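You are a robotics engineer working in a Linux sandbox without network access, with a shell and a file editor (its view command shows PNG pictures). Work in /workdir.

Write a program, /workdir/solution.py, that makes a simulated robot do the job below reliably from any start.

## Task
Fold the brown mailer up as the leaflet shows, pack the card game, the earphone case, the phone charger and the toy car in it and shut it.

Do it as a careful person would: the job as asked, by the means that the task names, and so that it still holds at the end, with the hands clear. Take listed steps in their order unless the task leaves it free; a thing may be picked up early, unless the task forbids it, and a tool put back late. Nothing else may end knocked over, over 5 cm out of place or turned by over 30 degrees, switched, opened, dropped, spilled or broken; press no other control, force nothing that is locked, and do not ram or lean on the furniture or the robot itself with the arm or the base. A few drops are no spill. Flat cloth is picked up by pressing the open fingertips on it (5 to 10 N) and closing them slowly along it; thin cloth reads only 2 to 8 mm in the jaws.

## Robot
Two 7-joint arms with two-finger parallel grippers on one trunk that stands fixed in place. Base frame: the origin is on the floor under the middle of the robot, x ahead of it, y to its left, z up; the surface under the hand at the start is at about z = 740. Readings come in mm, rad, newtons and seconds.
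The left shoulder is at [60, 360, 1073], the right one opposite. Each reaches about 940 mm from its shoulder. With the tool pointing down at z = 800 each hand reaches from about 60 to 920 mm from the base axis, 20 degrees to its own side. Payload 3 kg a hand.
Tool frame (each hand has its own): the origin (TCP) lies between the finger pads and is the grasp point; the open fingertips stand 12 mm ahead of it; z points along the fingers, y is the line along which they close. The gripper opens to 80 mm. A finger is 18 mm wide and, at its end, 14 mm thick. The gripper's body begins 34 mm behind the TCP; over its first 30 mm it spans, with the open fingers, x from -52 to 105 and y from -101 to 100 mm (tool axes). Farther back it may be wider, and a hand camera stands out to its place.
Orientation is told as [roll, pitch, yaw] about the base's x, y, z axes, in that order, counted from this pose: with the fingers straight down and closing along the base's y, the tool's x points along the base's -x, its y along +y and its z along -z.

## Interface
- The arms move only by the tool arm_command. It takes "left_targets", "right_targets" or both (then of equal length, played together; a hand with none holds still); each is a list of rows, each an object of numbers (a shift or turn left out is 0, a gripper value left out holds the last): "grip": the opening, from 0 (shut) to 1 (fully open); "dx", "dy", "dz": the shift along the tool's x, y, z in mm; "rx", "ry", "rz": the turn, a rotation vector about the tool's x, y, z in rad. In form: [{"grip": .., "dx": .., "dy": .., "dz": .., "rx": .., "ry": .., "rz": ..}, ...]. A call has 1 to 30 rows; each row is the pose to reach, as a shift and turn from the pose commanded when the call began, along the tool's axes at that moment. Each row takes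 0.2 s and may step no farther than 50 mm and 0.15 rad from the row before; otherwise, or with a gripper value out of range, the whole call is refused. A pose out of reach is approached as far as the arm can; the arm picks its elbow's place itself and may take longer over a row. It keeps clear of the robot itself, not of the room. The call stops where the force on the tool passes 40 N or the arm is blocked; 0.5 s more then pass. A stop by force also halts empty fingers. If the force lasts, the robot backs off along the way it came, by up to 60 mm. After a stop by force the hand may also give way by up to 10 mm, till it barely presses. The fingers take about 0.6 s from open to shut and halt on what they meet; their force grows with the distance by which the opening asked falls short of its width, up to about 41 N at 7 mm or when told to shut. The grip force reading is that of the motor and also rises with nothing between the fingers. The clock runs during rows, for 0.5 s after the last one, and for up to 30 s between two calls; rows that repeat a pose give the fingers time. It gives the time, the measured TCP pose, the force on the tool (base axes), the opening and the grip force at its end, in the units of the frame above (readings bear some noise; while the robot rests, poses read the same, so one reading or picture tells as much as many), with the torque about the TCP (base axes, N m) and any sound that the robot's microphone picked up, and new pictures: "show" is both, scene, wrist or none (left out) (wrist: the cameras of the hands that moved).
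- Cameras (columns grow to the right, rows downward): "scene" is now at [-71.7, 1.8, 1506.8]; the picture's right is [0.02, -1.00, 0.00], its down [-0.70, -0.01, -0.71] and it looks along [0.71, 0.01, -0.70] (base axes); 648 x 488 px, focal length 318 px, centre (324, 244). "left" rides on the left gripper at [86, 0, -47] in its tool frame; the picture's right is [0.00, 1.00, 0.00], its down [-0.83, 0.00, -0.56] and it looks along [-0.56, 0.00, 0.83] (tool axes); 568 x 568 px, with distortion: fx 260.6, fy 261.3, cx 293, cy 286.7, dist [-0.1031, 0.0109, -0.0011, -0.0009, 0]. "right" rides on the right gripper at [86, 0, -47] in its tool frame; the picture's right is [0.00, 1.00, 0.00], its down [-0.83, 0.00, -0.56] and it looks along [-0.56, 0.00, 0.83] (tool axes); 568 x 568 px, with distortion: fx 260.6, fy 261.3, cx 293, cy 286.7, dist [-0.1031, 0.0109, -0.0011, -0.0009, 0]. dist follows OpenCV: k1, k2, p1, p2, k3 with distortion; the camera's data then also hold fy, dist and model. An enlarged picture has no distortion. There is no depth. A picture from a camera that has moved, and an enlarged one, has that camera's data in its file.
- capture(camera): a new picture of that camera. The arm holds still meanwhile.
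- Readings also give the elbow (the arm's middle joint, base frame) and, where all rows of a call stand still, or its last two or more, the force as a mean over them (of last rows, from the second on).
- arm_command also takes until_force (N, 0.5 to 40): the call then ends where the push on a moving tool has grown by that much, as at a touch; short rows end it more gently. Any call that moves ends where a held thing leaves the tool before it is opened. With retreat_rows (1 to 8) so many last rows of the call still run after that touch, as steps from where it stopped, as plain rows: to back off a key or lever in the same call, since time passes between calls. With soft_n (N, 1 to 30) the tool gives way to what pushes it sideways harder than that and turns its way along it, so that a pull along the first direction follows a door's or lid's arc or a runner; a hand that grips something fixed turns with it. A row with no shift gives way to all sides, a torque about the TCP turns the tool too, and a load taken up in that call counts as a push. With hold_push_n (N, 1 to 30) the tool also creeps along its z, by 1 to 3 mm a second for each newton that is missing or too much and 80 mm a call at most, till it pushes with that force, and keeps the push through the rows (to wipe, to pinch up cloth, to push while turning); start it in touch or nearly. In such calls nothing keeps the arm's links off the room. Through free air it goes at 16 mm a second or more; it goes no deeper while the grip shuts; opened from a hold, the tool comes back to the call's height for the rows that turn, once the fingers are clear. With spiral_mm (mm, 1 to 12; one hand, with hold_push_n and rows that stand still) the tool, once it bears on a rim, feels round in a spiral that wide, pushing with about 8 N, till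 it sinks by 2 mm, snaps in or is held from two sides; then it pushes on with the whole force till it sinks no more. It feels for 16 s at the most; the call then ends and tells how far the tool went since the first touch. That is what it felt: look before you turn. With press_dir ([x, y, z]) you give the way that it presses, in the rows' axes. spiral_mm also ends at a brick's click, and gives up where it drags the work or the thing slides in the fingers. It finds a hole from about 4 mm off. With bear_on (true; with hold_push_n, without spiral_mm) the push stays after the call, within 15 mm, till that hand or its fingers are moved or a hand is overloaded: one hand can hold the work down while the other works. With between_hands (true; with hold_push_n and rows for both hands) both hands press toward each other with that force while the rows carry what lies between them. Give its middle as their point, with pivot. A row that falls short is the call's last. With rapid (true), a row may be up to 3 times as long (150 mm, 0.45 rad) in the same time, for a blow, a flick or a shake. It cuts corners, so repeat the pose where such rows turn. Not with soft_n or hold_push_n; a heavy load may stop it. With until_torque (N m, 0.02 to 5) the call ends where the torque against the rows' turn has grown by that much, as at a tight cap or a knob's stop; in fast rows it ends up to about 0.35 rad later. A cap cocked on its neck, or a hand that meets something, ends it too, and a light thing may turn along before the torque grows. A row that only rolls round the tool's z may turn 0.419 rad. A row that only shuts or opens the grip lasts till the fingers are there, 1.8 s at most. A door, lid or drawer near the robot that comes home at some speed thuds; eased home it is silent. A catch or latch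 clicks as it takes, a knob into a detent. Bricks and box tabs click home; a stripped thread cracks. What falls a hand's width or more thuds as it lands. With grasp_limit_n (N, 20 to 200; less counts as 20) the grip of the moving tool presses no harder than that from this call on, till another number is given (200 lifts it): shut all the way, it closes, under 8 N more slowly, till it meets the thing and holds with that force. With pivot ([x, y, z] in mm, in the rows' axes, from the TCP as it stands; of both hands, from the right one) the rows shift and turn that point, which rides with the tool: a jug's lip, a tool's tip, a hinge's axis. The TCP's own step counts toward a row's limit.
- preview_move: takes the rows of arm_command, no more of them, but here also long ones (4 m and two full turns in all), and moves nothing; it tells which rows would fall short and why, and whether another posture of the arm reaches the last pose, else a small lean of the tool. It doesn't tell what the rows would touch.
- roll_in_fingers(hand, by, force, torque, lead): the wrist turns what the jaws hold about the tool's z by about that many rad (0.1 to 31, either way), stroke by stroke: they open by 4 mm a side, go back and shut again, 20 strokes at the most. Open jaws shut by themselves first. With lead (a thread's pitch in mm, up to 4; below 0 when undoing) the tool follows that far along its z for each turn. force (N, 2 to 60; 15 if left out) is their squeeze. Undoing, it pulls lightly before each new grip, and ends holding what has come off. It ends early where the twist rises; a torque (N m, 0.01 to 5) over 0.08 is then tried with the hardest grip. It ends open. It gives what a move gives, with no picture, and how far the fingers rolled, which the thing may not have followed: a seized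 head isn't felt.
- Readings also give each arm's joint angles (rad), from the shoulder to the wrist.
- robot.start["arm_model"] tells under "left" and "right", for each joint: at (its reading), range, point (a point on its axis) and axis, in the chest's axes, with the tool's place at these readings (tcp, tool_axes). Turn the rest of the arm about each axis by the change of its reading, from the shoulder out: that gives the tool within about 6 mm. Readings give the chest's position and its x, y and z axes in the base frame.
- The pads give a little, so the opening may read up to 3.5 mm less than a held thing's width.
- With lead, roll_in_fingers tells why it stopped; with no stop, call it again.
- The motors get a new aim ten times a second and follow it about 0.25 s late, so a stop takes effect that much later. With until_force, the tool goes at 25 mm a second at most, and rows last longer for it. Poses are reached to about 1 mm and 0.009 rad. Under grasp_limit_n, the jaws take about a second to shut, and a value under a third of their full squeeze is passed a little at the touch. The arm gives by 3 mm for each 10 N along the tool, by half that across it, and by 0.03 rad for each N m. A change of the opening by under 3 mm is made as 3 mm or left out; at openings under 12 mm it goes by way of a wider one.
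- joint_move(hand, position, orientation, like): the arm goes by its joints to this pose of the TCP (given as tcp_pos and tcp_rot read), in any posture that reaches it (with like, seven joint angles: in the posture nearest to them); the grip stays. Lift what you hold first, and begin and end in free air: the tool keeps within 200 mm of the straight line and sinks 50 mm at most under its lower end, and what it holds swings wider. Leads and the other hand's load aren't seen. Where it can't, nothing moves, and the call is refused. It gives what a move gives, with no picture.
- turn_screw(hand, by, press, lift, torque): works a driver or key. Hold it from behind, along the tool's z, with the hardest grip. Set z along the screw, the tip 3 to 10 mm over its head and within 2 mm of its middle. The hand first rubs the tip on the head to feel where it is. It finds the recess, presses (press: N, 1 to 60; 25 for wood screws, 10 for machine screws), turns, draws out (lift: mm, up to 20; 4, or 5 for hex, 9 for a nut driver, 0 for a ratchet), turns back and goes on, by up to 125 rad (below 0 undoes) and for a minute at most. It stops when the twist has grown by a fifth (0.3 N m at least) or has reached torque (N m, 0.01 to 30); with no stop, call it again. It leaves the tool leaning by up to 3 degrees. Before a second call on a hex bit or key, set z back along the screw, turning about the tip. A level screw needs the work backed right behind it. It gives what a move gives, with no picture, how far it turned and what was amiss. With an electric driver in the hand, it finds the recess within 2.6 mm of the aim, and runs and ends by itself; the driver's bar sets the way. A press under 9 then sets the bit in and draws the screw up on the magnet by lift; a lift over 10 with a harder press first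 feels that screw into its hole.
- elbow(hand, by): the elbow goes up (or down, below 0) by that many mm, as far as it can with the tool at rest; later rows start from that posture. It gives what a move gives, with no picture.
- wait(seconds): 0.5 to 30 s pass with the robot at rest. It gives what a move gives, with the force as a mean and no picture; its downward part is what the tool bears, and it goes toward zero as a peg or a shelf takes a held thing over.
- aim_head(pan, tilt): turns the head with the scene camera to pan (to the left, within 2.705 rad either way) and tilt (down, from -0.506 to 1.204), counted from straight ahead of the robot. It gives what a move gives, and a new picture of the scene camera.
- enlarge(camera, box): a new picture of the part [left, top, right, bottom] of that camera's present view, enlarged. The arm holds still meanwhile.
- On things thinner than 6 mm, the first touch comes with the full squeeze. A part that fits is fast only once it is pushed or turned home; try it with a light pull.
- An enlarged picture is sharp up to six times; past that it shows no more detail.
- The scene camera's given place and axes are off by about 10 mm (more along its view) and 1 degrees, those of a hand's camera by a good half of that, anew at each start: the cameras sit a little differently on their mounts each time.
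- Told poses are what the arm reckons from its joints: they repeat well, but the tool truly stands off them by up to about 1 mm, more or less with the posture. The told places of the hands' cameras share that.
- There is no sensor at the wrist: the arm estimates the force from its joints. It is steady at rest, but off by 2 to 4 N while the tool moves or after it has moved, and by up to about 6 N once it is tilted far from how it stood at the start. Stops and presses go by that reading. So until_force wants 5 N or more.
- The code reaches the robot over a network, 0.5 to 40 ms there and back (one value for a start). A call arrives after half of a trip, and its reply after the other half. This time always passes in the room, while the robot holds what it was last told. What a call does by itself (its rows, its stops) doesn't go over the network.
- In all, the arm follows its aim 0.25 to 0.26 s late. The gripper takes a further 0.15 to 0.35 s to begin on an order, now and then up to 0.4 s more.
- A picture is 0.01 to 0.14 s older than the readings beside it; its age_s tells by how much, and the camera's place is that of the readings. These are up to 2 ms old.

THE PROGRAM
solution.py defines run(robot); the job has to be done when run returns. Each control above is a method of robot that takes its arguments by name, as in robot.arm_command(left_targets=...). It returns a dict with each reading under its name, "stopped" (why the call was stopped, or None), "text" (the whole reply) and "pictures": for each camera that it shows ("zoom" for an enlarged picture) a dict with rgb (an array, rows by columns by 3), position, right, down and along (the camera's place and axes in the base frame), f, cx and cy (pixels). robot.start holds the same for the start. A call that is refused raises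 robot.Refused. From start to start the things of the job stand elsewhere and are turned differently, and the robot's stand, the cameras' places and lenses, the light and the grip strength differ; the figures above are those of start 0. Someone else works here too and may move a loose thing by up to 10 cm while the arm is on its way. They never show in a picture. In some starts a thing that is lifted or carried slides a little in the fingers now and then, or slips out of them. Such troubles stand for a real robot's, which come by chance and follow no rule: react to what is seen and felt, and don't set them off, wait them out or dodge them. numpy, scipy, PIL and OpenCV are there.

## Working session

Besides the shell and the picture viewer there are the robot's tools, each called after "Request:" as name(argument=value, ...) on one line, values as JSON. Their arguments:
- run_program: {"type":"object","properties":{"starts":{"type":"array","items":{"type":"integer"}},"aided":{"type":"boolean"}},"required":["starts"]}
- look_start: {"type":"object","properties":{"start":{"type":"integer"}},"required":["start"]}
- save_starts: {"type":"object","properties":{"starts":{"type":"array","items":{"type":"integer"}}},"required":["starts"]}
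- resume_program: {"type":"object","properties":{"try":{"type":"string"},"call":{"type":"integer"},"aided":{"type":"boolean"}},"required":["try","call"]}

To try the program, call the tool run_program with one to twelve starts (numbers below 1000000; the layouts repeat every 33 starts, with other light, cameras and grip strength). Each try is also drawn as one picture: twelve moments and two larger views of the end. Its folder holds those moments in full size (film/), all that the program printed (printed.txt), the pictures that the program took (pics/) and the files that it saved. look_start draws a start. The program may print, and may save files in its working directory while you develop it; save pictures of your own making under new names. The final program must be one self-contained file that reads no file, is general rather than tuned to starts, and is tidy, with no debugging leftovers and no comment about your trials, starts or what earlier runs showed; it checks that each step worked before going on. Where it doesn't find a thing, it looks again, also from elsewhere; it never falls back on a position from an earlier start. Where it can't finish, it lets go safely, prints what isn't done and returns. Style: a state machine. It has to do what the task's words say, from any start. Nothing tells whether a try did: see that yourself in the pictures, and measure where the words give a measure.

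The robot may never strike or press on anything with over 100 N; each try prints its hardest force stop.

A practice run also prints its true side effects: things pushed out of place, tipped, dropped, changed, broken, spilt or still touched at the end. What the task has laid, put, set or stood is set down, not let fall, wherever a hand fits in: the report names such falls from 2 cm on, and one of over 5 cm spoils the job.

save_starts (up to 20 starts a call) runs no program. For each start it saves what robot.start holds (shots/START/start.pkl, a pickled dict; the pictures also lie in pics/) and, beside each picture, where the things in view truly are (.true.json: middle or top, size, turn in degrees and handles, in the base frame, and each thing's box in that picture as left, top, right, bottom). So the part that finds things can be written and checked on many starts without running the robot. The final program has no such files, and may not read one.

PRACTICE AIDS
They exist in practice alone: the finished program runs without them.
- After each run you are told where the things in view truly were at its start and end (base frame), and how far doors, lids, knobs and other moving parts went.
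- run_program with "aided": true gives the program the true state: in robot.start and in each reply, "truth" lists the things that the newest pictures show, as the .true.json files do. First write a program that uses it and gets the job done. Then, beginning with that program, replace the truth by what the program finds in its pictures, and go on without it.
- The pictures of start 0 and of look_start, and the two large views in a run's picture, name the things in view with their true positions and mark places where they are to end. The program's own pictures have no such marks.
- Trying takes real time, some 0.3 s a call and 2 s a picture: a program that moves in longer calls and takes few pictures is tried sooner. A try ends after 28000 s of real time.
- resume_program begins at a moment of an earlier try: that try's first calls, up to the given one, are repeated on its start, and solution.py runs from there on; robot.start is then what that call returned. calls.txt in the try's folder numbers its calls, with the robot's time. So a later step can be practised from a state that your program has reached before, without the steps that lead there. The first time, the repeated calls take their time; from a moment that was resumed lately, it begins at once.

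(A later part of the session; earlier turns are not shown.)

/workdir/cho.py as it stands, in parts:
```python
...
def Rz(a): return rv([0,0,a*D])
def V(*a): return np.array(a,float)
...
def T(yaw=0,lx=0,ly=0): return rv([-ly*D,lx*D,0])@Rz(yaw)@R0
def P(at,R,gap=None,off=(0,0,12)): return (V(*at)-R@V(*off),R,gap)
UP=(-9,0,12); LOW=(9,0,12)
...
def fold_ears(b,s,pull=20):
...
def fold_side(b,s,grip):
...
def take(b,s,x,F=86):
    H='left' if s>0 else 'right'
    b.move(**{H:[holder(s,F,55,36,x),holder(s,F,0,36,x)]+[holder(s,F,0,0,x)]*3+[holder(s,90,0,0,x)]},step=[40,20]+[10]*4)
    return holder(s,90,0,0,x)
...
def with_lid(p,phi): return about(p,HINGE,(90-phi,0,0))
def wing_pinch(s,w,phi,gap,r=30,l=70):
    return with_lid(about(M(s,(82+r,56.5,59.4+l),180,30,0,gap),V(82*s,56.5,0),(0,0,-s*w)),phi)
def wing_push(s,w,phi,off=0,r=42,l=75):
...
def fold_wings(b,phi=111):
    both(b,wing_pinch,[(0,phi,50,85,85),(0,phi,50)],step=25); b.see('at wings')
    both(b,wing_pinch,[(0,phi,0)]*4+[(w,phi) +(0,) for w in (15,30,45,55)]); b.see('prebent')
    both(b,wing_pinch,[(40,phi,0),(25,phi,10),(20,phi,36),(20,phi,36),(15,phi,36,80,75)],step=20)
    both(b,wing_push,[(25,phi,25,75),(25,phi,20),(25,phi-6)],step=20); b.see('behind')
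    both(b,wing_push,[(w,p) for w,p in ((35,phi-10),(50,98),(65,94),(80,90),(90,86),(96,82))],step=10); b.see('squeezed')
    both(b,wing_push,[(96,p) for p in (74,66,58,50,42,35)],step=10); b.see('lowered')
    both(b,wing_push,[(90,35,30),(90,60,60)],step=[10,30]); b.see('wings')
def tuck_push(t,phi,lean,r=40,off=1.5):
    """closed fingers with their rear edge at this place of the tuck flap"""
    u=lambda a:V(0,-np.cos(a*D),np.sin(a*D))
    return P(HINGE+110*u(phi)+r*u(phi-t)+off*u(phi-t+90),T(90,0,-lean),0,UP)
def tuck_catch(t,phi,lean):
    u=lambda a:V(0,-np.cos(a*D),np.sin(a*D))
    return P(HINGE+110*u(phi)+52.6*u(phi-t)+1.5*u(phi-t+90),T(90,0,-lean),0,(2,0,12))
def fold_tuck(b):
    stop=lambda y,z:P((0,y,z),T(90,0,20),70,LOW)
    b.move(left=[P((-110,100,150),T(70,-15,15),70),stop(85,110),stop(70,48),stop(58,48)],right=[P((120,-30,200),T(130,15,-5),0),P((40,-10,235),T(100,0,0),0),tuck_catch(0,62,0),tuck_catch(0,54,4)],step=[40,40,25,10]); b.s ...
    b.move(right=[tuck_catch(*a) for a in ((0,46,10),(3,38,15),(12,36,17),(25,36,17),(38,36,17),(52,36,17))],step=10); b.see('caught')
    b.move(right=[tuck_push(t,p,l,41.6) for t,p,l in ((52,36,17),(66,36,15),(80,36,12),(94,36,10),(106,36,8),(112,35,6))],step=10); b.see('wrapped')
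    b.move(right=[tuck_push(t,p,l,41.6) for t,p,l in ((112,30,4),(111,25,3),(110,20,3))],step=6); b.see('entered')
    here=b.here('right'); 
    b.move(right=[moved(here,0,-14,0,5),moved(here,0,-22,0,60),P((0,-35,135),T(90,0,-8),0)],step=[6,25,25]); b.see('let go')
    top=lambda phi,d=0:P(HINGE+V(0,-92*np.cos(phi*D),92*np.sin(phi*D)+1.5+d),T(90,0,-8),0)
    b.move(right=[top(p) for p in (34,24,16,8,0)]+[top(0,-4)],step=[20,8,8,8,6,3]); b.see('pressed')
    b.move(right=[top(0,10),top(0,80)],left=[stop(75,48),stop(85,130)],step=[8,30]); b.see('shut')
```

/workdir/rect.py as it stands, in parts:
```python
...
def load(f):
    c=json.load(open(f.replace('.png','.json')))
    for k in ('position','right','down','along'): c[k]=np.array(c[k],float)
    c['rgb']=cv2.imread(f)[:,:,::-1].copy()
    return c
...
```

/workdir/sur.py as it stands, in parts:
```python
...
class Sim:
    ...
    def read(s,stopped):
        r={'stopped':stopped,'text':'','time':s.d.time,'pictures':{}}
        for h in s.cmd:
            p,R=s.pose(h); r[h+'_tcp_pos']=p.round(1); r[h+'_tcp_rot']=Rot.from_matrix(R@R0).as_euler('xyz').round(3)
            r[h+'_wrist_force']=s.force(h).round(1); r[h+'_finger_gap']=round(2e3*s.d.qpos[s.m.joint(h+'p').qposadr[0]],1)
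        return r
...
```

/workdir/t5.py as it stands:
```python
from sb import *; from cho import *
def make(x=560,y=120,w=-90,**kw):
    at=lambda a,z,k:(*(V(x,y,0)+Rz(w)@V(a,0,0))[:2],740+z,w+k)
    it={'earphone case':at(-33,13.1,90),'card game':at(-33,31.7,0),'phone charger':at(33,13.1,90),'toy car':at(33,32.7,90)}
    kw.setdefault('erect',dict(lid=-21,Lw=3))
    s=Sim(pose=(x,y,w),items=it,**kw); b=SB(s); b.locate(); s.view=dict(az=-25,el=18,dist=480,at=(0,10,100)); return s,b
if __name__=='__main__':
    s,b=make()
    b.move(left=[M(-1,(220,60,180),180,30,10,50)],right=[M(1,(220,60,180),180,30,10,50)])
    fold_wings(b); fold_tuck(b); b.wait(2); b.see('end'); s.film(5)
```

View /workdir/pics/m.png

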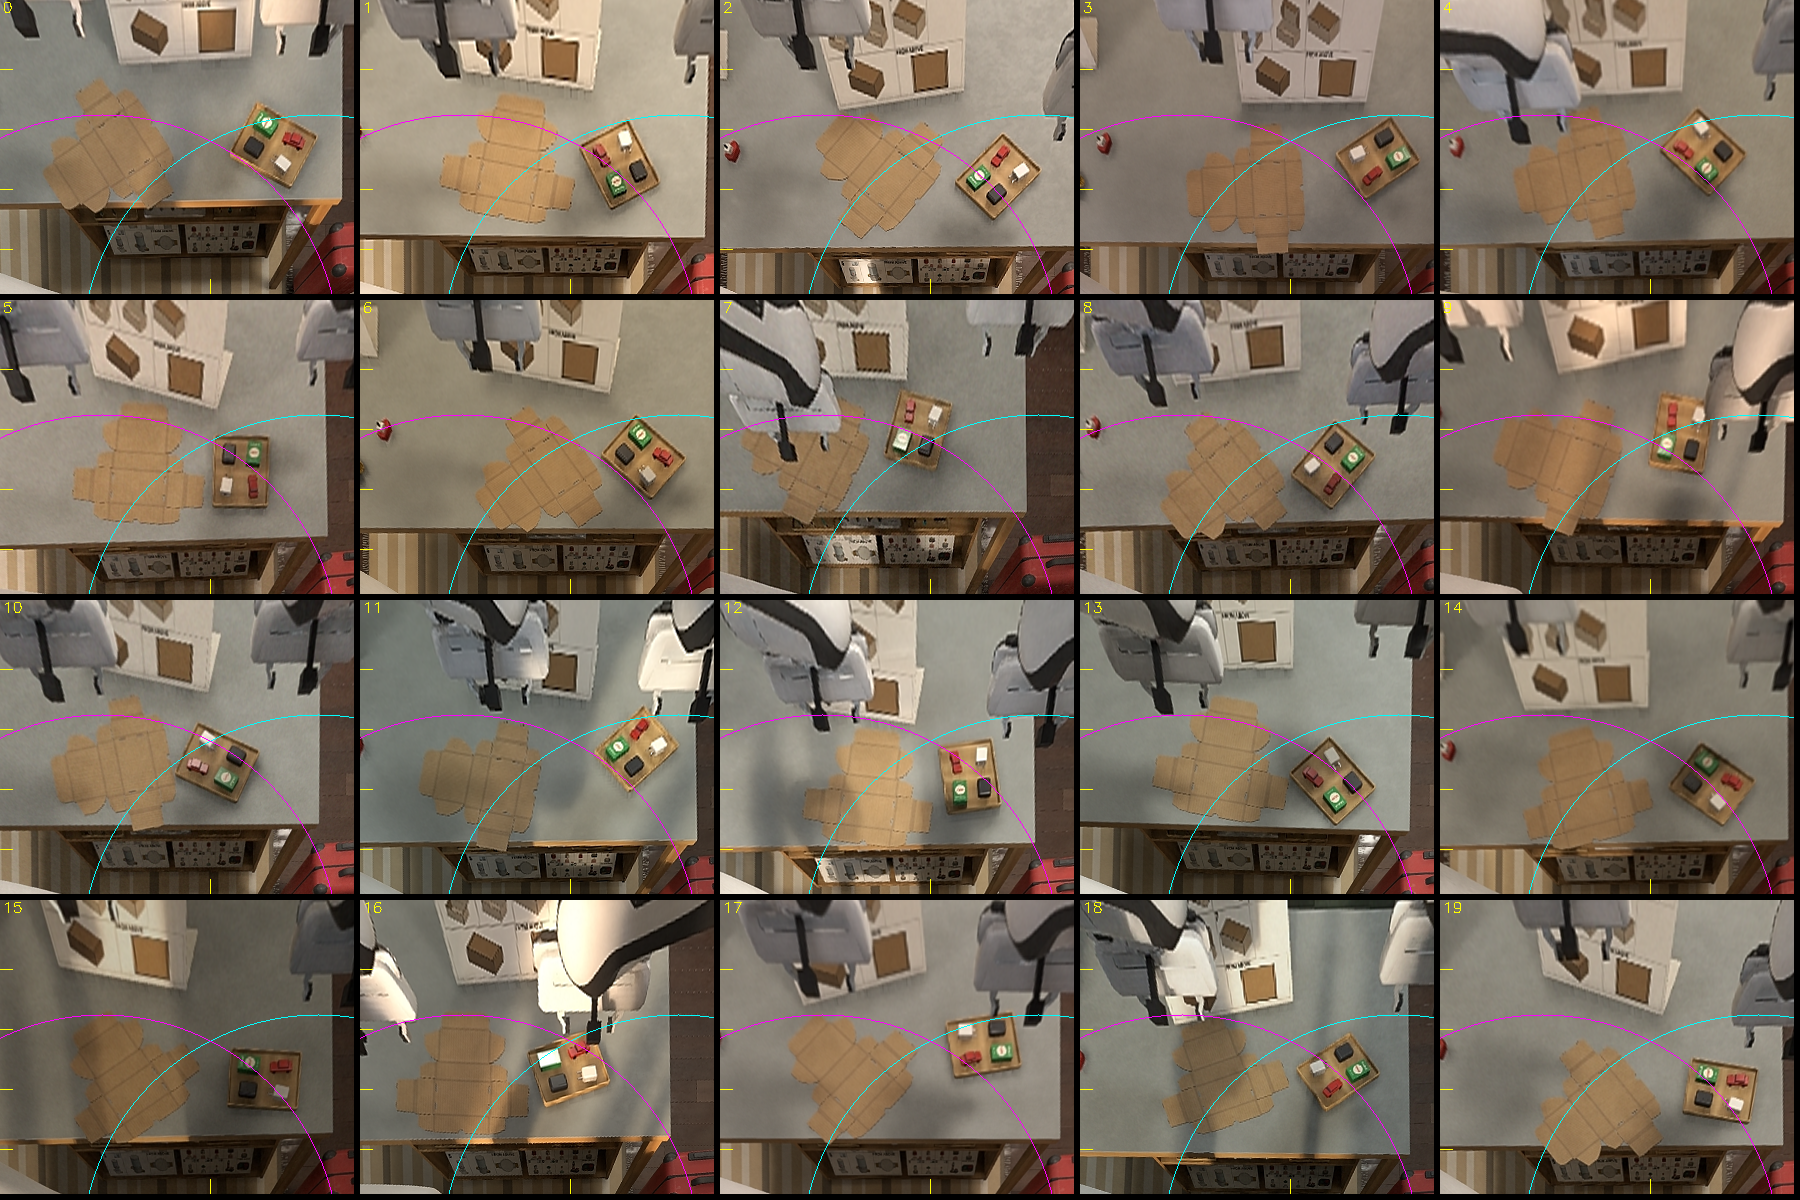

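```bash
cd /workdir; cat > ik.py <<'E'
import numpy as np,pickle
from scipy.spatial.transform import Rotation as Rot
AM=pickle.load(open('/workdir/shots/0/start.pkl','rb'))['arm_model']
CH=np.array([0,0,1073.])
def rot(ax,a):
    a=np.asarray(a,float); return Rot.from_rotvec(a.reshape(-1,1)*ax).as_matrix().reshape(a.shape+(3,3))
class Arm:
    def __init__(s,h):
        m=AM[h]; at=np.array(m['at']); s.lim=np.array(m['range']); P=np.array(m['point']); A=np.array(m['axis']); A/=np.linalg.norm(A,axis=1)[:,None]
        tcp=np.array(m['tcp']); Rt=np.array(m['tool_axes']).T
        for i in range(7):
            R=rot(A[i],-at[i]); c=P[i].copy()
            P[i+1:]=(P[i+1:]-c)@R.T+c; A[i+1:]=A[i+1:]@R.T; tcp=R@(tcp-c)+c; Rt=R@Rt
        s.P=P+CH; s.A=A; s.tcp=tcp+CH; u,_,v=np.linalg.svd(Rt); s.Rt=u@v
    def fk(s,q):
        R=np.eye(3); t=np.zeros(3); pts=[]; axs=[]
        for i in range(7):
            pts.append(R@s.P[i]+t); axs.append(R@s.A[i]); Ri=rot(s.A[i],q[i]); t=t+R@(s.P[i]-Ri@s.P[i]); R=R@Ri
        return R@s.tcp+t,R@s.Rt,np.array(pts),np.array(axs)
    def jac(s,q):
        p,R,pts,ax=s.fk(q); return p,R,np.vstack([np.cross(ax,p-pts).T/300,ax.T]),pts
    def track(s,q,p,R,it=6,home=None,gain=.0):
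        for _ in range(it):
            p0,R0,J,pts=s.jac(q); e=np.r_[(p-p0)/300,Rot.from_matrix(R@R0.T).as_rotvec()]
            if np.abs(e).max()<3e-4 and _>0: break
            mar=np.minimum(q-s.lim[:,0],s.lim[:,1]-q); w=np.clip(mar/.35,.02,1)
            Jw=J*w; Ji=w[:,None]*(Jw.T@np.linalg.inv(Jw@Jw.T+1e-4*np.eye(6)))
            push=np.where(q-s.lim[:,0]<s.lim[:,1]-q,1,-1)*np.clip(1-mar/.4,0,1)*.1
            if home is not None: push=push+gain*(home-q)
            dq=Ji@e+(np.eye(7)-np.linalg.pinv(J)@J)@push; dq*=min(1,.25/np.abs(dq).max()) if np.abs(dq).max()>0 else 1
            q=np.clip(q+dq,s.lim[:,0],s.lim[:,1])
        p0,R0,pts,_=s.fk(q); return q,np.linalg.norm(p-p0),Rot.from_matrix(R@R0.T).magnitude(),pts
    def solve(s,p,R,n=72):
        """all postures, sampled over joint 7: rows q, and elbow points"""
        q7=np.linspace(*s.lim[6],n); A,P=s.A,s.P; S=P[0]; W0=P[4]
        G=R@s.Rt.T; t=p-G@s.tcp; R7=rot(A[6],-q7); R6=G@R7
        W=(R7@(W0-P[6])+P[6])@G.T+t; d=np.linalg.norm(W-S,axis=1)
        a=S-P[3]; b=W0-P[3]; la,lb=np.linalg.norm(a),np.linalg.norm(b); c=(la*la+lb*lb-d*d)/(2*la*lb); ok=abs(c)<1
        a0=np.arctan2(np.cross(b,a)@A[3],a@b)%(2*np.pi); q4=a0-np.arccos(np.clip(c,-1,1))
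        R4=rot(A[3],q4); v=np.einsum('nji,j->ni',R4,a)-b; v/=np.linalg.norm(v,axis=1)[:,None]
        u=np.einsum('nji,nj->ni',R6,S-W)/d[:,None]
        al=v@A[4]; be=u@A[5]; g2=1-al*al-be*be; ok&=g2>0; out=[]
        ang=lambda ax,x,y:np.arctan2(np.cross(x,y)@ax,(x*y).sum(1)-(x@ax)*(y@ax))
        for sg in (1,-1):
            z=al[:,None]*A[4]+be[:,None]*A[5]+sg*np.sqrt(np.clip(g2,0,1))[:,None]*np.cross(A[4],A[5])
            q6=ang(A[5],u,z); q5=ang(A[4],z,v); q6=(q6+1.5)%(2*np.pi)-1.5
            R3=R6@rot(A[5],-q6)@rot(A[4],-q5)@R4.transpose(0,2,1)
            z3=R3@A[2]; E=S+R3@(P[3]-S)
            for s2 in (1,-1):
                q2=s2*np.arccos(np.clip(z3@A[2],-1,1)); R2=rot(A[1],q2); q1=ang(A[0],R2@A[2],z3)
                q3=ang(A[2],np.tile(A[1],(n,1)),(R2.transpose(0,2,1)@rot(A[0],-q1)@R3)@A[1])
                out.append(np.c_[q1,q2,q3,q4,q5,q6,q7,E][ok])
        out=np.vstack(out); return out[:,:7],out[:,7:]
    def margin(s,p,R):
        q,E=s.solve(p,R)
        if not len(q): return -1,None
        m=np.minimum(q-s.lim[:,0],s.lim[:,1]-q); m[:,3]=np.minimum(q[:,3]-.62,m[:,3]*2); m=m.min(1)
        side=np.sign(s.P[0,1]); nat=(abs(q[:,4])<1.9)&(abs(q[:,2])<1.9)&(E[:,2]>1060)&(side*E[:,1]>100)
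        m=np.where(nat,m,-.9); k=m.argmax(); return m[k],q[k]
ARM={h:Arm(h) for h in ('left','right')}
if __name__=='__main__':
    np.set_printoptions(precision=2,suppress=True,linewidth=200)
    for h,a in ARM.items():
        print(a.P,a.A,a.tcp,a.Rt); q=np.array([.5,.4,-.2,2.4,1.2,.5,-2.3]); p,R,pts,_=a.fk(q); print(p,pts[3])
        Q,E=a.solve(p,R); k=np.abs(Q-q).sum(1).argmin(); print(Q[k],E[k],a.fk(Q[k])[0],a.margin(p,R))
E
python ik.py
```

```text
[[  60.    360.   1073.  ]
 [  60.    360.   1073.  ]
 [  59.98  360.03 1389.04]
 [ 142.53  359.98 1388.98]
 [  60.01  360.02 1772.98]
 [  60.01  360.02 1772.98]
 [ -27.96  360.05 1880.  ]] [[ 0.  0. -1.]
 [ 0.  1.  0.]
 [ 0.  0. -1.]
 [ 0.  1.  0.]
 [-0. -0. -1.]
 [ 0.  1. -0.]
 [-0.  0. -1.]] [ -27.95  360.01 1980.  ] [[ 1.  0.  0.]
 [-0.  1. -0.]
 [-0.  0.  1.]]
[512.   214.18 786.8 ] [ 241.22  279.65 1332.54]
[ 0.39  0.39 -0.09  2.41  1.16  0.46 -2.28] [ 244.98  292.47 1333.54] [512.   214.18 786.81] (np.float64(1.2122473953393131), array([ 0.85,  0.46, -0.56,  2.39,  1.33,  0.64, -2.36]))
[[  60.   -360.   1073.  ]
 [  60.   -360.   1073.  ]
 [  60.02 -360.01 1389.05]
 [ 142.46 -359.95 1389.01]
 [  59.93 -359.97 1773.08]
 [  59.93 -359.97 1773.08]
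 [ -28.11 -359.98 1880.07]] [[ 0.  0.  1.]
 [-0.  1.  0.]
 [-0. -0.  1.]
 [ 0.  1.  0.]
 [-0. -0.  1.]
 [ 0.  1.  0.]
 [-0. -0.  1.]] [ -28.13 -359.98 1980.07] [[ 1.  0. -0.]
 [-0.  1. -0.]
 [ 0.  0.  1.]]
[ 512.07 -214.21  786.8 ] [ 241.16 -279.64 1332.59]
[ 0.39  0.39 -0.09  2.41  1.16  0.46 -2.28] [ 244.94 -292.49 1333.58] [ 512.06 -214.21  786.78] (np.float64(1.2122600285073906), array([ 0.85,  0.46, -0.56,  2.39,  1.33,  0.64, -2.36]))
```

```bash
cd /workdir; cat > plan.py <<'E'
import json,sys; from cho import *; from ik import *
import cho
EDGE=[563,440,413,420,420,443,463,523,477,497,477,427,423,483,410,443,437,437,380,410]
LAY=[]
for s in range(20):
    th={}
    for cam in ('left','right','scene'):
        for t in json.load(open(f'/workdir/shots/{s}/pics/000_{cam}.true.json'))['things']: th[t['name']]=t
    it=[th[n] for n in ('card game','earphone case','phone charger','toy car')]
    LAY.append(dict(edge=EDGE[s],tray=np.mean([t['centre'][:2] for t in it],0),tyaw=it[0]['yaw']+2,items=it,m=(*th['brown mailer']['centre'][:2],th['brown mailer']['yaw'])))
def tray_dist(L,pts):
    q=np.abs((pts[...,:2]-L['tray'])@Rz(L['tyaw'])[:2,:2])-[90,112.5]
    return np.linalg.norm(np.maximum(q,0),axis=-1)+np.minimum(q.max(-1),0)
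class Rec:
    def __init__(s): s.w={'left':[],'right':[]}; s.heard=[1]
    def move(s,step=0,turn=0,until_force=0,**k):
        for h in k: s.w[h]+=k[h]
    def see(s,*a,**k): pass
    wait=locate=see
    def here(s,h,g=None): return s.w[h][-1][:2]+(g,)
def rec(f):
    r=Rec(); f(r); return r.w
HP=np.array([(x,y,z) for x in (-21,21) for y,z in ((94,-34),(101,-45),(100,-90),(-94,-34),(-101,-45),(-100,-90),(50,-34),(-50,-34))]+[(x,y,12) for x in (-9,9) for y in (-14,14)]+[(x,y,z) for x,z in ((90,-47),(113,-60)) for y in (-21,21)]+[(-53,y,-45) for y in (-16,16)],float)
def low_points(w,zmax=32):
    P=np.vstack([p+HP@R.T for h in w for p,R,g in w[h]]); return P[P[:,2]<zmax]
def thin(ws,d=18,a=.2):
    out=[]
    for p,R,g in ws:
        if all(np.linalg.norm(p-p2)>d or np.arccos(min(1,(np.trace(R@R2.T)-1)/2))>a for p2,R2 in out): out.append((p,R))
    return out
def reach(w,x,y,yaw,full=False):
    Mw=Rz(yaw); res={}
    for h in w:
        if w[h]:
            m=[ARM[h].margin(V(x,y,740)+Mw@p,Mw@R)[0] for p,R in thin(w[h],40,.3)]; res[h]=min(m)
            if full: print(h,np.round(m,1))
    return res
def side(s,x):
    def f(b): g=take(b,s,x); fold_ears(b,s); fold_side(b,s,g)
    return f
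PH={'F':rec(fold_front),'B':rec(fold_back),'take':rec(lambda b:take(b,-1,68)),'L':rec(side(-1,68)),'R':rec(side(1,58)),'W':rec(fold_wings),'T':rec(fold_tuck)}
if __name__=='__main__':
    for i,L in enumerate(LAY):
        yy=np.arange(-100,520,10); out=[]
        for ph,x,yaw,extra in (('F',L['edge']+36,2,[(218,58),(218,-58),(143,-115),(90,-115)]),('B',L['edge']+36,2,[]),('L',L['edge']+65,-90,[(218,58),(218,-58),(218,0),(143,-60),(143,60)]),('R',L['edge']+65,-90,[]),('R',L['edge']+90,-120,[(218,58),(218,-58),(218,0)]),('R',L['edge']+110,-135,[(218,58),(218,-58),(218,0)]),('W',L['edge']+65,-90,[(95,58),(95,-58)])):
            P=np.vstack([low_points(PH[ph])[:,:2]]+[np.array(extra).reshape(-1,2)])@Rz(yaw)[:2,:2].T
            bad=[y for y in yy if tray_dist(L,P+[x,y]).min()<12]; y=max(bad)+10 if bad else -100
            y=max(y,40); r=reach(PH[ph],x,y,yaw); out.append(f"{ph}{yaw} y={y} "+'/'.join('%.1f'%v for v in r.values()))
        print(i,L['edge'],L['tray'].round(),' | '.join(out))
E
time python plan.py
```

```text
0 563 [ 690. -213.] F2 y=50 1.0/0.8 | B2 y=90 0.8/0.8 | L-90 y=160 0.6/1.0 | R-90 y=250 1.1/0.3 | R-120 y=150 1.1/0.1 | R-135 y=110 1.0/0.1 | W-90 y=40 0.8/0.7
1 440 [ 652. -155.] F2 y=60 1.1/0.2 | B2 y=60 0.4/1.0 | L-90 y=140 0.2/0.7 | R-90 y=250 0.7/0.2 | R-120 y=150 1.1/-0.1 | R-135 y=80 1.2/-0.1 | W-90 y=40 0.1/0.1
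2 413 [ 653. -224.] F2 y=40 0.9/0.1 | B2 y=40 0.2/1.1 | L-90 y=60 0.2/1.0 | R-90 y=150 0.6/0.1 | R-120 y=40 1.1/-0.3 | R-135 y=40 1.2/-0.2 | W-90 y=40 0.1/0.0
3 420 [ 709. -308.] F2 y=40 0.9/0.1 | B2 y=40 0.3/1.1 | L-90 y=40 0.2/0.8 | R-90 y=40 0.8/0.2 | R-120 y=40 1.1/-0.3 | R-135 y=40 1.2/-0.2 | W-90 y=40 0.1/0.0
4 420 [ 706. -169.] F2 y=40 0.9/0.1 | B2 y=40 0.3/1.1 | L-90 y=40 0.2/0.8 | R-90 y=130 0.6/0.1 | R-120 y=40 1.1/-0.3 | R-135 y=40 1.2/-0.2 | W-90 y=40 0.1/0.0
5 443 [ 641. -105.] F2 y=120 1.0/0.2 | B2 y=150 0.5/1.0 | L-90 y=230 0.1/0.9 | R-90 y=310 0.8/0.6 | R-120 y=190 1.1/-0.0 | R-135 y=180 1.2/0.1 | W-90 y=110 0.2/0.1
6 463 [ 712. -252.] F2 y=40 1.1/0.2 | B2 y=40 0.4/1.1 | L-90 y=40 0.6/0.8 | R-90 y=80 1.0/0.2 | R-120 y=40 1.2/-0.2 | R-135 y=40 1.1/-0.2 | W-90 y=40 0.2/0.1
7 523 [792.  26.] F2 y=270 1.1/0.7 | B2 y=200 0.9/0.7 | L-90 y=200 0.8/1.0 | R-90 y=400 1.1/-1.0 | R-120 y=160 1.2/0.0 | R-135 y=40 1.0/-0.1 | W-90 y=80 0.7/0.3
8 477 [ 657. -140.] F2 y=110 1.1/0.3 | B2 y=110 0.6/1.0 | L-90 y=200 0.2/1.0 | R-90 y=300 1.0/0.5 | R-120 y=190 1.2/0.0 | R-135 y=130 1.1/0.1 | W-90 y=80 0.3/0.2
9 497 [746. -96.] F2 y=140 1.1/0.9 | B2 y=70 0.6/1.0 | L-90 y=130 0.7/1.0 | R-90 y=300 1.0/0.4 | R-120 y=100 1.2/-0.1 | R-135 y=40 1.1/-0.1 | W-90 y=40 0.3/0.2
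10 477 [670.  -5.] F2 y=260 1.2/0.7 | B2 y=200 0.8/0.8 | L-90 y=300 0.2/0.9 | R-90 y=410 1.1/-1.0 | R-120 y=260 1.2/0.2 | R-135 y=220 1.1/0.1 | W-90 y=180 0.6/0.2
11 427 [ 729. -232.] F2 y=40 1.0/0.2 | B2 y=40 0.3/1.1 | L-90 y=40 0.2/0.9 | R-90 y=80 0.8/0.2 | R-120 y=40 1.1/-0.3 | R-135 y=40 1.2/-0.2 | W-90 y=40 0.1/0.1
12 423 [ 646. -122.] F2 y=90 0.9/0.1 | B2 y=120 0.4/1.0 | L-90 y=190 0.1/0.9 | R-90 y=280 0.6/0.2 | R-120 y=150 1.1/-0.1 | R-135 y=150 1.2/0.1 | W-90 y=70 0.1/0.0
13 483 [ 626. -131.] F2 y=150 1.1/0.8 | B2 y=120 0.7/0.9 | L-90 y=210 0.2/0.9 | R-90 y=300 1.0/0.5 | R-120 y=210 1.2/0.1 | R-135 y=150 1.1/0.1 | W-90 y=90 0.5/0.2
14 410 [ 611. -185.] F2 y=70 0.8/0.1 | B2 y=40 0.2/1.1 | L-90 y=100 0.2/0.9 | R-90 y=200 0.5/0.2 | R-120 y=80 1.1/-0.3 | R-135 y=40 1.2/-0.2 | W-90 y=40 0.1/0.0
15 443 [ 596. -165.] F2 y=120 1.0/0.2 | B2 y=110 0.5/1.0 | L-90 y=190 0.2/1.0 | R-90 y=320 0.8/0.6 | R-120 y=230 1.1/0.1 | R-135 y=140 1.2/0.0 | W-90 y=60 0.2/0.1
16 437 [646.  -3.] F2 y=230 1.0/0.3 | B2 y=240 0.6/0.8 | L-90 y=320 0.1/0.9 | R-90 y=410 0.9/-1.0 | R-120 y=290 1.2/0.2 | R-135 y=270 1.1/0.0 | W-90 y=200 0.6/0.2
17 437 [ 733. -180.] F2 y=40 1.0/0.2 | B2 y=40 0.3/1.0 | L-90 y=40 0.3/0.9 | R-90 y=40 0.9/0.2 | R-120 y=40 1.1/-0.3 | R-135 y=40 1.2/-0.2 | W-90 y=40 0.1/0.1
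18 380 [ 712. -144.] F2 y=40 0.8/0.0 | B2 y=40 0.1/1.0 | L-90 y=40 0.1/0.9 | R-90 y=40 0.6/0.1 | R-120 y=40 1.0/-0.4 | R-135 y=40 1.1/-0.2 | W-90 y=40 -0.0/-0.1
19 410 [ 603. -225.] F2 y=40 0.9/0.1 | B2 y=40 0.2/1.1 | L-90 y=140 0.2/1.0 | R-90 y=220 0.5/0.2 | R-120 y=90 1.1/-0.2 | R-135 y=40 1.2/-0.2 | W-90 y=40 0.1/0.0
real	0m6.927s
user	0m7.069s
sys	0m0.044s
```

```bash
cd /workdir; cat > p2.py <<'E'
from plan import *
import sys
for ph,yaws in eval(sys.argv[1]):
    xs=range(440,720,30); ys=range(400,-61,-60)
    print(ph,'   '.join(('yaw %d'%w).ljust(40) for w in yaws)); print('    ',' | '.join(' '.join('%3d'%x for x in xs) for w in yaws))
    for y in ys: print('%4d'%y,' | '.join(' '.join('%3d'%round(10*min(reach(PH[ph],x,y,w).values())) for x in xs) for w in yaws))
E
(python p2.py "[('L',(-45,-65,-90,-110)),('W',(-60,-75,-90,-105))]" > /tmp/a.txt &) ; python p2.py "[('R',(-75,-90,-105,-120)),('T',(-45,-60,-75,-90))]"; sleep 5; cat /tmp/a.txt
```

```text
R yaw -75                                    yaw -90                                    yaw -105                                   yaw -120                                
     440 470 500 530 560 590 620 650 680 710 | 440 470 500 530 560 590 620 650 680 710 | 440 470 500 530 560 590 620 650 680 710 | 440 470 500 530 560 590 620 650 680 710
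 400  -9 -10 -10 -10 -10 -10 -10 -10 -10 -10 |   2  -9 -10 -10 -10 -10 -10 -10 -10 -10 |   2  -9 -10 -10 -10 -10 -10 -10 -10 -10 |  -9  -9  -9 -10 -10 -10 -10 -10 -10 -10
 340   2   4   3  -9 -10 -10 -10 -10 -10 -10 |   2   3   5   3 -10 -10 -10 -10 -10 -10 |   1   2   2   2   2 -10 -10 -10 -10 -10 |  -9   0   0   1   2 -10 -10 -10 -10 -10
 280   1   3   5   6   4   1 -10 -10 -10 -10 |   1   2   3   6   6   4  -9 -10 -10 -10 |   0   1   1   1   2   2   3 -10 -10 -10 |   0   1   1   2   2   2   3   1 -10 -10
 220   2   3   5   6   7   6   4  -9 -10 -10 |   1   2   2   3   8   7   5   3 -10 -10 |  -1   0   0   1   1   2   2   5   2 -10 |   0   0   0   0   1   1   1   2   2  -9
 160   1   2   5   7   8   7   6   5   2 -10 |   1   1   2   3   8   8   8   7   5   2 |  -2  -1  -1   0   1   1   2   3   6   4 |  -2  -1  -1  -1   0   0   1   1   2   2
 100   1   2   3   7   7   8   7   6   5  -9 |   0   1   2   2   7   7   8   7   7   5 |  -2  -2  -1   0   0   1   2   2   8   7 |  -3  -3  -2  -2  -1  -1   0   0   1   2
  40   1   2   3   7   7   8   7   7   6   4 |   0   1   2   3   7   7   8   8   8   7 |  -2  -2  -1   0   1   1   2   3   8   8 |  -4  -4  -3  -2  -2  -1   0   0   1   1
 -20   2   2   7   7   6   7   8   8   7   5 |   1   2   2   6   6   7   8   8   8   7 |  -2  -1  -1   0   1   1   2   3   8   8 |  -5  -4  -3  -3  -2  -1  -1   0   1   1
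T yaw -45                                    yaw -60                                    yaw -75                                    yaw -90                                 
     440 470 500 530 560 590 620 650 680 710 | 440 470 500 530 560 590 620 650 680 710 | 440 470 500 530 560 590 620 650 680 710 | 440 470 500 530 560 590 620 650 680 710
 400 -10 -10 -10 -10 -10 -10 -10 -10 -10 -10 | -10 -10 -10 -10 -10 -10 -10 -10 -10 -10 | -10 -10 -10 -10 -10 -10 -10 -10 -10 -10 | -10 -10 -10 -10 -10 -10 -10 -10 -10 -10
 340   3   1 -10 -10 -10 -10 -10 -10 -10 -10 |   3  -9 -10 -10 -10 -10 -10 -10 -10 -10 |   3  -9 -10 -10 -10 -10 -10 -10 -10 -10 |   2 -10 -10 -10 -10 -10 -10 -10 -10 -10
 280   7   6   5   3 -10 -10 -10 -10 -10 -10 |   7   6   5   4   1 -10 -10 -10 -10 -10 |   7   6   5   3   0 -10 -10 -10 -10 -10 |   7   6   5   3 -10 -10 -10 -10 -10 -10
 220   7   9   8   7   5   3  -1 -10 -10 -10 |  10   9   9   7   6   4   2 -10 -10 -10 |  10   9   8   7   6   4   2 -10 -10 -10 |  10   9   8   7   6   4   1 -10 -10 -10
 160   7   9  10   9   8   7   5   3 -10 -10 |   9  10  10  10   9   8   6   4   1 -10 |  10  10  10  10   9   8   6   4   1 -10 |  10  10  11  10   9   7   6   3 -10 -10
 100   7   9  10  10  10   9   8   6   4   0 |   9   9  10  10  10   9   8   6   3 -10 |   9   9  10  10  10   8   6   3 -10 -10 |  10  10  10  10   8   7   4  -1 -10 -10
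  40   8   9  10  10  10  10   9   7   5   2 |   9   9  10  10  10   9   7   5   0 -10 |   8   8   9  10   8   7   4   0 -10 -10 |   9   9   9   9   7   5   1 -10 -10 -10
 -20   7   9  10  10  10   9   8   6   4 -10 |   7   9  10  10   9   7   5   2 -10 -10 |   8   9   9   9   7   5   1 -10 -10 -10 |   7   9   8   7   5   1 -10 -10 -10 -10
L yaw -45                                    yaw -65                                    yaw -90                                    yaw -110                                
     440 470 500 530 560 590 620 650 680 710 | 440 470 500 530 560 590 620 650 680 710 | 440 470 500 530 560 590 620 650 680 710 | 440 470 500 530 560 590 620 650 680 710
 400   0  -1   0  -9 -10 -10 -10 -10 -10 -10 |  -1   0   1   2   2   1 -10 -10 -10 -10 |   1   1   2   3   6   5   3 -10 -10 -10 |   7   7   7   6   6   5   3 -10 -10 -10
 340  -2  -1  -1  -1   0   0 -10 -10 -10 -10 |  -1   0   1   2   2   3   4   1 -10 -10 |   0   1   1   2   3   7   7   5   4  -9 |   2   2   8   8   8   7   7   6   4   0
 280  -4  -3  -3  -2  -2  -1  -1 -10 -10 -10 |  -1   0   1   2   3   6   6   6   4 -10 |   0   1   1   2   2   8   8   8   7   5 |   1   2   2   8   8   8   8   8   6   3
 220  -6  -5  -4  -4  -3  -2  -1  -1   0 -10 |  -1   0   0   1   1   2   2   3   7   5 |   0   1   1   2   3   8   8   8   8   7 |   1   2   2   3   8   8   8   8   7   5
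 160  -7  -6  -5  -4  -4  -3  -2  -1  -1   0 |  -2  -2  -1   0   0   1   1   2   3   7 |   1   1   2   2   8   8   8   7   8   8 |   1   2   2   3   9   8   7   8   7   5
 100  -8  -7  -6  -5  -4  -3  -2  -2  -1   0 |  -4  -3  -2  -1  -1   0   1   1   2   3 |   2   2   2   6   7   5   7   8   8   8 |   1   2   2   7   7   8   8   8   6   5
  40  -6  -5  -5  -4  -3  -3  -2  -1  -1   0 |  -4  -3  -2  -2  -1   0   0   1   2   2 |   1   2   3   6   6   8   8   8   8   7 |   2   2   3   8   9   8   7   7   6   4
 -20  -3  -3  -3  -3  -2  -2  -1  -1   0   0 |  -4  -3  -3  -2  -1   0   0   1   2   2 |   1   1   2   3   7   7   8   8   8   7 |   1   2   2   3   8   8   6   7   5   3
W yaw -60                                    yaw -75                                    yaw -90                                    yaw -105                                
     440 470 500 530 560 590 620 650 680 710 | 440 470 500 530 560 590 620 650 680 710 | 440 470 500 530 560 590 620 650 680 710 | 440 470 500 530 560 590 620 650 680 710
 400 -10 -10 -10 -10 -10 -10 -10 -10 -10 -10 | -10 -10 -10 -10 -10 -10 -10 -10 -10 -10 |   6   4   1 -10 -10 -10 -10 -10 -10 -10 |   8   8   7   6   4 -10 -10 -10 -10 -10
 340 -10 -10 -10 -10 -10 -10 -10 -10 -10 -10 |   4  -1 -10 -10 -10 -10 -10 -10 -10 -10 |   3   7   6   4 -10 -10 -10 -10 -10 -10 |   7   7   7   8   5   3 -10 -10 -10 -10
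 280 -10 -10 -10 -10 -10 -10 -10 -10 -10 -10 |   1   2   2 -10 -10 -10 -10 -10 -10 -10 |   2   2   2   7   5   2 -10 -10 -10 -10 |   2   2   2   3   7   4  -1 -10 -10 -10
 220  -4  -3 -10 -10 -10 -10 -10 -10 -10 -10 |   0   1   1   2 -10 -10 -10 -10 -10 -10 |   1   1   2   2   3   5   2 -10 -10 -10 |   1   1   1   2   2   2   2 -10 -10 -10
 160  -5  -4  -3 -10 -10 -10 -10 -10 -10 -10 |  -2  -1   0   0   1 -10 -10 -10 -10 -10 |   0   1   1   2   2   3   5   2 -10 -10 |   0   0   0   1   1   2   2 -10 -10 -10
 100  -5  -4  -3  -3 -10 -10 -10 -10 -10 -10 |  -3  -2  -1  -1   0   1 -10 -10 -10 -10 |  -1   0   1   1   2   3   7   4  -1 -10 |  -2  -1  -1   0   0   1   2 -10 -10 -10
  40  -4  -3  -3  -2 -10 -10 -10 -10 -10 -10 |  -3  -2  -2  -1   0   0   0 -10 -10 -10 |  -1   0   1   1   2   3   8   6   3 -10 |  -3  -2  -1  -1   0   1   1 -10 -10 -10
 -20  -2  -2  -2  -1  -1 -10 -10 -10 -10 -10 |  -3  -2  -1  -1   0   0   1 -10 -10 -10 |  -1   0   1   1   2   3   8   6   3 -10 |  -3  -2  -2  -1   0   0   1 -10 -10 -10
```

```bash
cd /workdir; python - <<'E'
s=open('cho.py').read()
s=s.replace("def wing_pinch(s,w,phi,gap,r=30,l=70):","def wing_pinch(s,w,phi,gap,r=31,l=70):").replace("59.4+l),180,30,0,gap),V(82*s","59.4+l),180,25,0,gap),V(82*s")
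s=s.replace("[(0,phi,0)]*4+[(w,phi) +(0,) for w in (15,30,45,55)]","[(0,phi,5)]*4+[(w,phi,5) for w in (8,16,24,32,40,47,53)]")
s=s.replace("[(40,phi,0),(25,phi,10),(20,phi,36),(20,phi,36),(15,phi,36,80,75)]","[(40,phi,5),(28,phi,20),(22,phi,36),(15,phi,36,80,75)]")
s=s.replace("stop=lambda y,z:P((0,y,z),T(90,0,20),70,LOW)","stop=lambda y,z:P((0,y,z),T(270,0,15),70,UP)")
s=s.replace("P((-110,100,150),T(70,-15,15),70)","P((-110,100,150),T(320,-15,15),70)")
open('cho.py','w').write(s)
E
python t5.py; python p2.py "[('T',(-75,-90,-105)),('W',(-85,-90,-100))]"
```

```text
at wings t5 d(-0 -0 1) yaw-90 tilt0 lid=-21 Lw=3 | pk 0 0
prebent  t9 d(-0 0 2) yaw-90 tilt0 lid=-18 Lw=46 Rw=46 | pk 4 4
behind   t13 d(-0 -0 2) yaw-90 tilt0 lid=-14 Lw=20 Rw=20 | pk 3 3
squeezed t15 d(-0 -1 1) yaw-90 tilt0 lid=8 Lw=94 Rw=94 | pk 4 4
lowered  t18 d(-0 -0 1) yaw-90 tilt0 lid=53 Lw=94 Rw=94 | pk 11 11 R.box>tuck:1 L.box>tuck:1
wings    t20 d(-0 -0 1) yaw-90 tilt0 lid=54 Lw=88 Rw=88 | pk 5 5 L.box>tuck:1 R.box>tuck:1
stop     t25 d(-0 -0 1) yaw-90 tilt0 lid=54 Lw=88 Rw=88 | pk 0 0
caught   t28 d(-0 0 1) yaw-90 tilt0 lid=60 tuck=36 Lw=88 Rw=88 | pk 1 7
wrapped  t30 d(-0 1 1) yaw-90 tilt0 lid=60 tuck=108 Lw=88 Rw=88 | pk 4 7
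entered  t32 d(-0 1 1) yaw-90 tilt0 lid=60 tuck=110 Lw=88 Rw=88 | pk 3 7
let go   t34 d(-0 0 1) yaw-90 tilt0 lid=18 tuck=80 Lw=46 Rw=46 | pk 4 13 L.box>lid:5
   STOP
pressed  t36 d(-0 -2 1) yaw-90 tilt0 lid=25 tuck=111 Lw=45 Rw=45 | pk 12 42 L.box>lid:6 R.box>tuck:36
shut     t38 d(0 -1 1) yaw-90 tilt0 lid=18 tuck=54 Lw=44 Rw=44 | pk 4 22 L.box>lid:2 R.box>tuck:10 R.palm>tuck:2
end      t40 d(0 -1 1) yaw-90 tilt0 lid=18 tuck=54 Lw=44 Rw=44 | pk 0 0
T yaw -75                                    yaw -90                                    yaw -105                                
     440 470 500 530 560 590 620 650 680 710 | 440 470 500 530 560 590 620 650 680 710 | 440 470 500 530 560 590 620 650 680 710
 400 -10 -10 -10 -10 -10 -10 -10 -10 -10 -10 | -10 -10 -10 -10 -10 -10 -10 -10 -10 -10 | -10 -10 -10 -10 -10 -10 -10 -10 -10 -10
 340   3  -9 -10 -10 -10 -10 -10 -10 -10 -10 |   2 -10 -10 -10 -10 -10 -10 -10 -10 -10 |  -9 -10 -10 -10 -10 -10 -10 -10 -10 -10
 280   7   6   5   3   0 -10 -10 -10 -10 -10 |   7   6   5   3 -10 -10 -10 -10 -10 -10 |   3   4   4   2 -10 -10 -10 -10 -10 -10
 220  10   9   8   7   6   4   2 -10 -10 -10 |  10   9   8   7   6   4   1 -10 -10 -10 |   6   6   6   6   5   4   0 -10 -10 -10
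 160  10  10  10  10   9   8   6   4   1 -10 |  10  10  10  10   9   7   6   4   1 -10 |   9   9   9   9   8   7   6   2 -10 -10
 100   9   9  10  10  10   9   7   5   2 -10 |  10  10  10  10   9   8   6   3 -10 -10 |   9   9  10   9   9   7   5   1 -10 -10
  40   8   8   9  10   9   8   6   3 -10 -10 |   9   9   9  10   8   6   4 -10 -10 -10 |   7   9   9   9   7   5   2 -10 -10 -10
 -20   8   9   9   9   8   6   3 -10 -10 -10 |   7   9   9   8   6   4 -10 -10 -10 -10 |   5   7   8   7   5   2 -10 -10 -10 -10
W yaw -85                                    yaw -90                                    yaw -100                                
     440 470 500 530 560 590 620 650 680 710 | 440 470 500 530 560 590 620 650 680 710 | 440 470 500 530 560 590 620 650 680 710
 400   3 -10 -10 -10 -10 -10 -10 -10 -10 -10 |   5   3 -10 -10 -10 -10 -10 -10 -10 -10 |   8   6   5   3 -10 -10 -10 -10 -10 -10
 340   3   5   2 -10 -10 -10 -10 -10 -10 -10 |   3   7   5   2 -10 -10 -10 -10 -10 -10 |   2   7   6   6   4   1 -10 -10 -10 -10
 280   2   2   3   4  -1 -10 -10 -10 -10 -10 |   2   2   2   6   4 -10 -10 -10 -10 -10 |   2   2   2   3   7   5   3 -10 -10 -10
 220   1   2   2   3   4   1 -10 -10 -10 -10 |   1   1   2   2   3   4   0 -10 -10 -10 |   1   1   1   2   2   3   4   0 -10 -10
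 160   1   1   2   2   6   5   1 -10 -10 -10 |   0   1   1   2   2   3   4 -10 -10 -10 |  -1   0   0   1   1   2   2   1 -10 -10
 100  -1   0   1   2   2   3   4 -10 -10 -10 |  -1   0   1   1   2   3   6   3 -10 -10 |  -1  -1   0   0   1   1   2   2 -10 -10
  40  -1  -1   0   1   2   2   3   3 -10 -10 |  -1   0   1   1   2   3   7   5   2 -10 |  -2  -2  -1   0   0   1   2   1 -10 -10
 -20  -2  -1   0   1   1   2   3   4 -10 -10 |  -1   0   1   1   2   3   7   5   2 -10 |  -2  -2  -1   0   1   1   2 -10 -10 -10
```

View /workdir/pics/m.png

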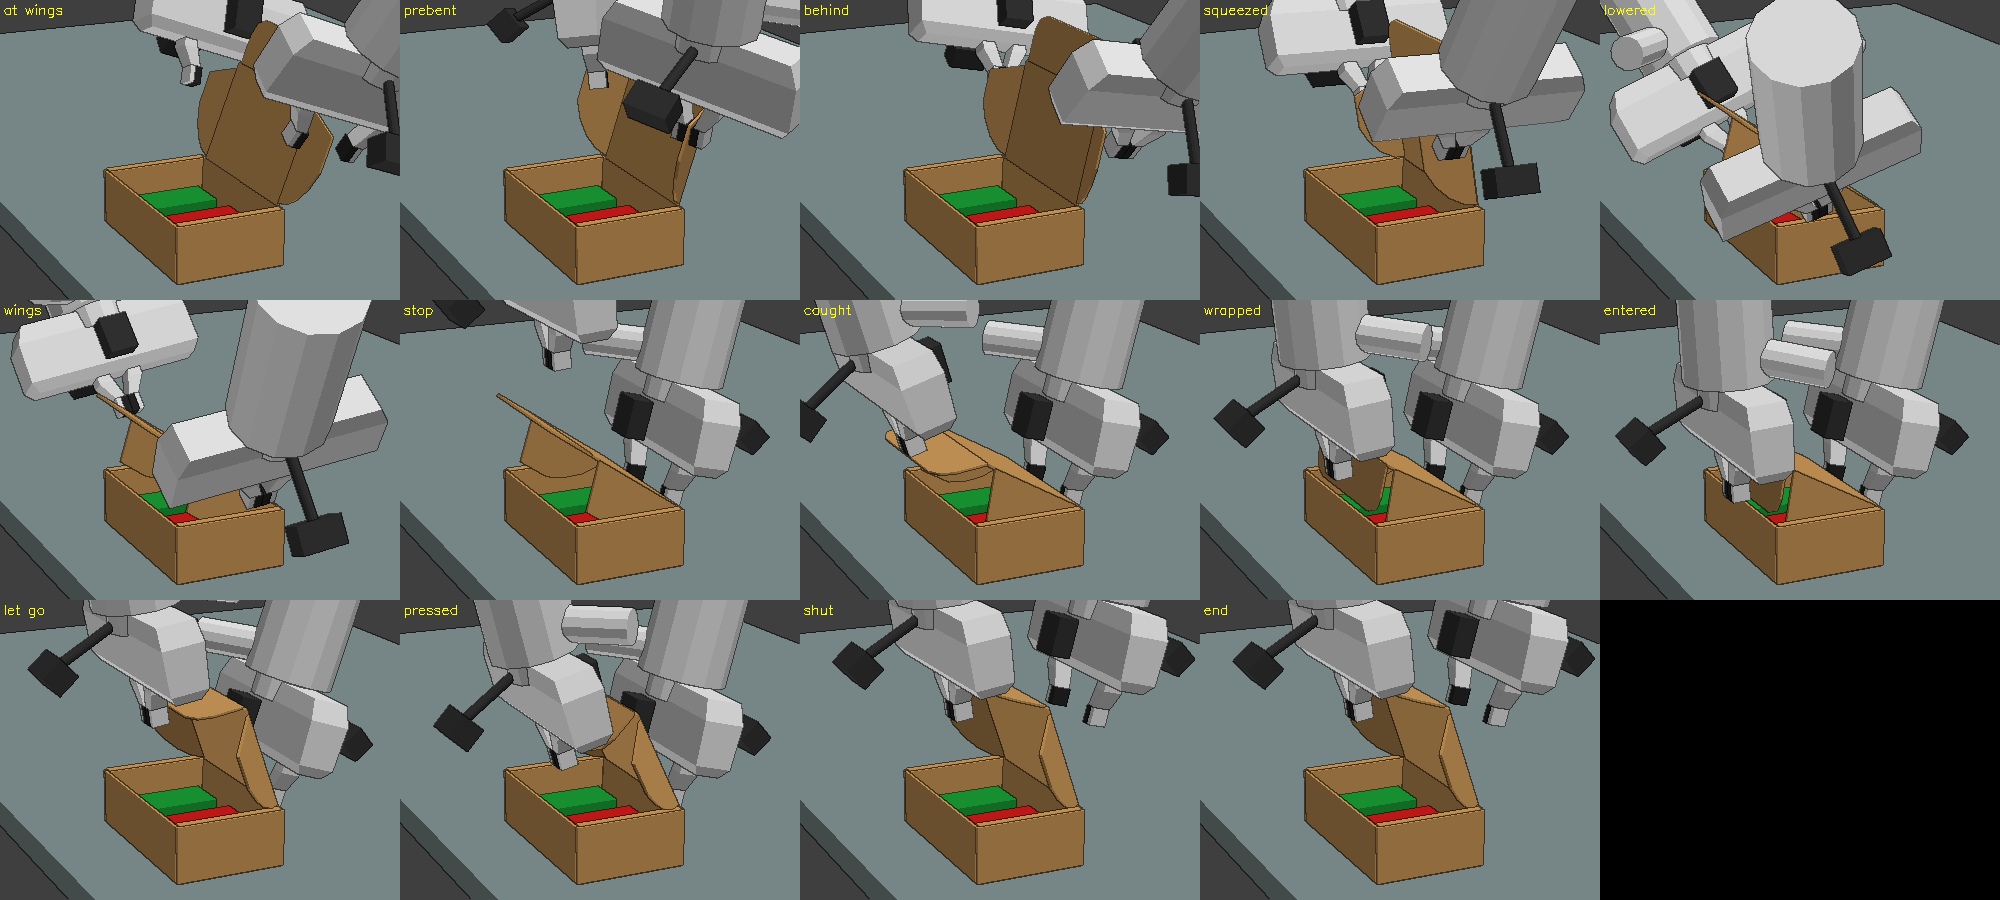

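```bash
cd /workdir; python - <<'E'
s=open('cho.py').read()
i=s.index("    b.move(right=[tuck_catch(*a) for a in ((0,46,10)"); j=s.index("    here=b.here('right'); ")
s=s[:i]+'''    b.move(right=[tuck_catch(*a) for a in ((0,46,16),(3,38,24),(12,36,27),(25,36,27),(38,36,27),(52,36,25),(64,36,22))],step=10); b.see('caught')
    b.move(right=[tuck_push(t,p,l,41.6) for t,p,l in ((78,36,16),(92,36,12),(104,36,10))],step=10); b.see('prebent')
    b.move(right=[tuck_push(t,p,l,r) for t,p,l,r in ((85,36,10,41.6),(62,36,8,41),(40,37,5,38),(30,38,3,27))],step=16); b.see('off')
    b.move(right=[tuck_push(t,p,3,27) for t,p in ((48,36),(66,35),(84,35),(100,35),(116,34))],step=8); b.see('wrapped')
    b.move(right=[tuck_push(t,p,3,27) for t,p in ((117,29),(115,24),(112,18),(108,13))],step=6); b.see('entered')
'''+s[j:]
open('cho.py','w').write(s)
E
python t5.py
```

```text
at wings t5 d(-0 -0 1) yaw-90 tilt0 lid=-21 Lw=3 | pk 0 0
prebent  t9 d(-0 0 2) yaw-90 tilt0 lid=-18 Lw=46 Rw=46 | pk 4 4
behind   t13 d(-0 -0 2) yaw-90 tilt0 lid=-14 Lw=20 Rw=20 | pk 3 3
squeezed t15 d(-0 -1 1) yaw-90 tilt0 lid=8 Lw=94 Rw=94 | pk 4 4
lowered  t18 d(-0 -0 1) yaw-90 tilt0 lid=53 Lw=94 Rw=94 | pk 11 11 R.box>tuck:1 L.box>tuck:1
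wings    t20 d(-0 -0 1) yaw-90 tilt0 lid=54 Lw=88 Rw=88 | pk 5 5 L.box>tuck:1 R.box>tuck:1
stop     t25 d(-0 -0 1) yaw-90 tilt0 lid=54 Lw=88 Rw=88 | pk 0 0
caught   t29 d(-0 1 1) yaw-90 tilt0 lid=59 tuck=51 Lw=88 Rw=88 | pk 3 9
prebent  t30 d(-0 1 2) yaw-90 tilt0 lid=59 tuck=97 Lw=88 Rw=88 | pk 4 6
off      t32 d(-0 1 1) yaw-90 tilt0 lid=58 tuck=47 Lw=88 Rw=88 | pk 3 4
wrapped  t34 d(-0 1 1) yaw-90 tilt0 lid=58 tuck=109 Lw=88 Rw=88 | pk 3 8
entered  t36 d(-0 1 1) yaw-90 tilt0 lid=62 tuck=108 Lw=88 Rw=88 | pk 4 9
let go   t38 d(-0 1 1) yaw-90 tilt0 lid=62 tuck=103 Lw=88 Rw=88 | pk 3 8
   STOP
pressed  t40 d(-0 1 3) yaw-90 tilt2 lid=63 tuck=100 Lw=88 Rw=88 | pk 1 44
   STOP
shut     t41 d(-0 0 3) yaw-90 tilt2 lid=63 tuck=100 Lw=88 Rw=88 | pk 0 44
end      t43 d(-0 0 3) yaw-90 tilt2 lid=63 tuck=100 Lw=88 Rw=88 | pk 0 0
```

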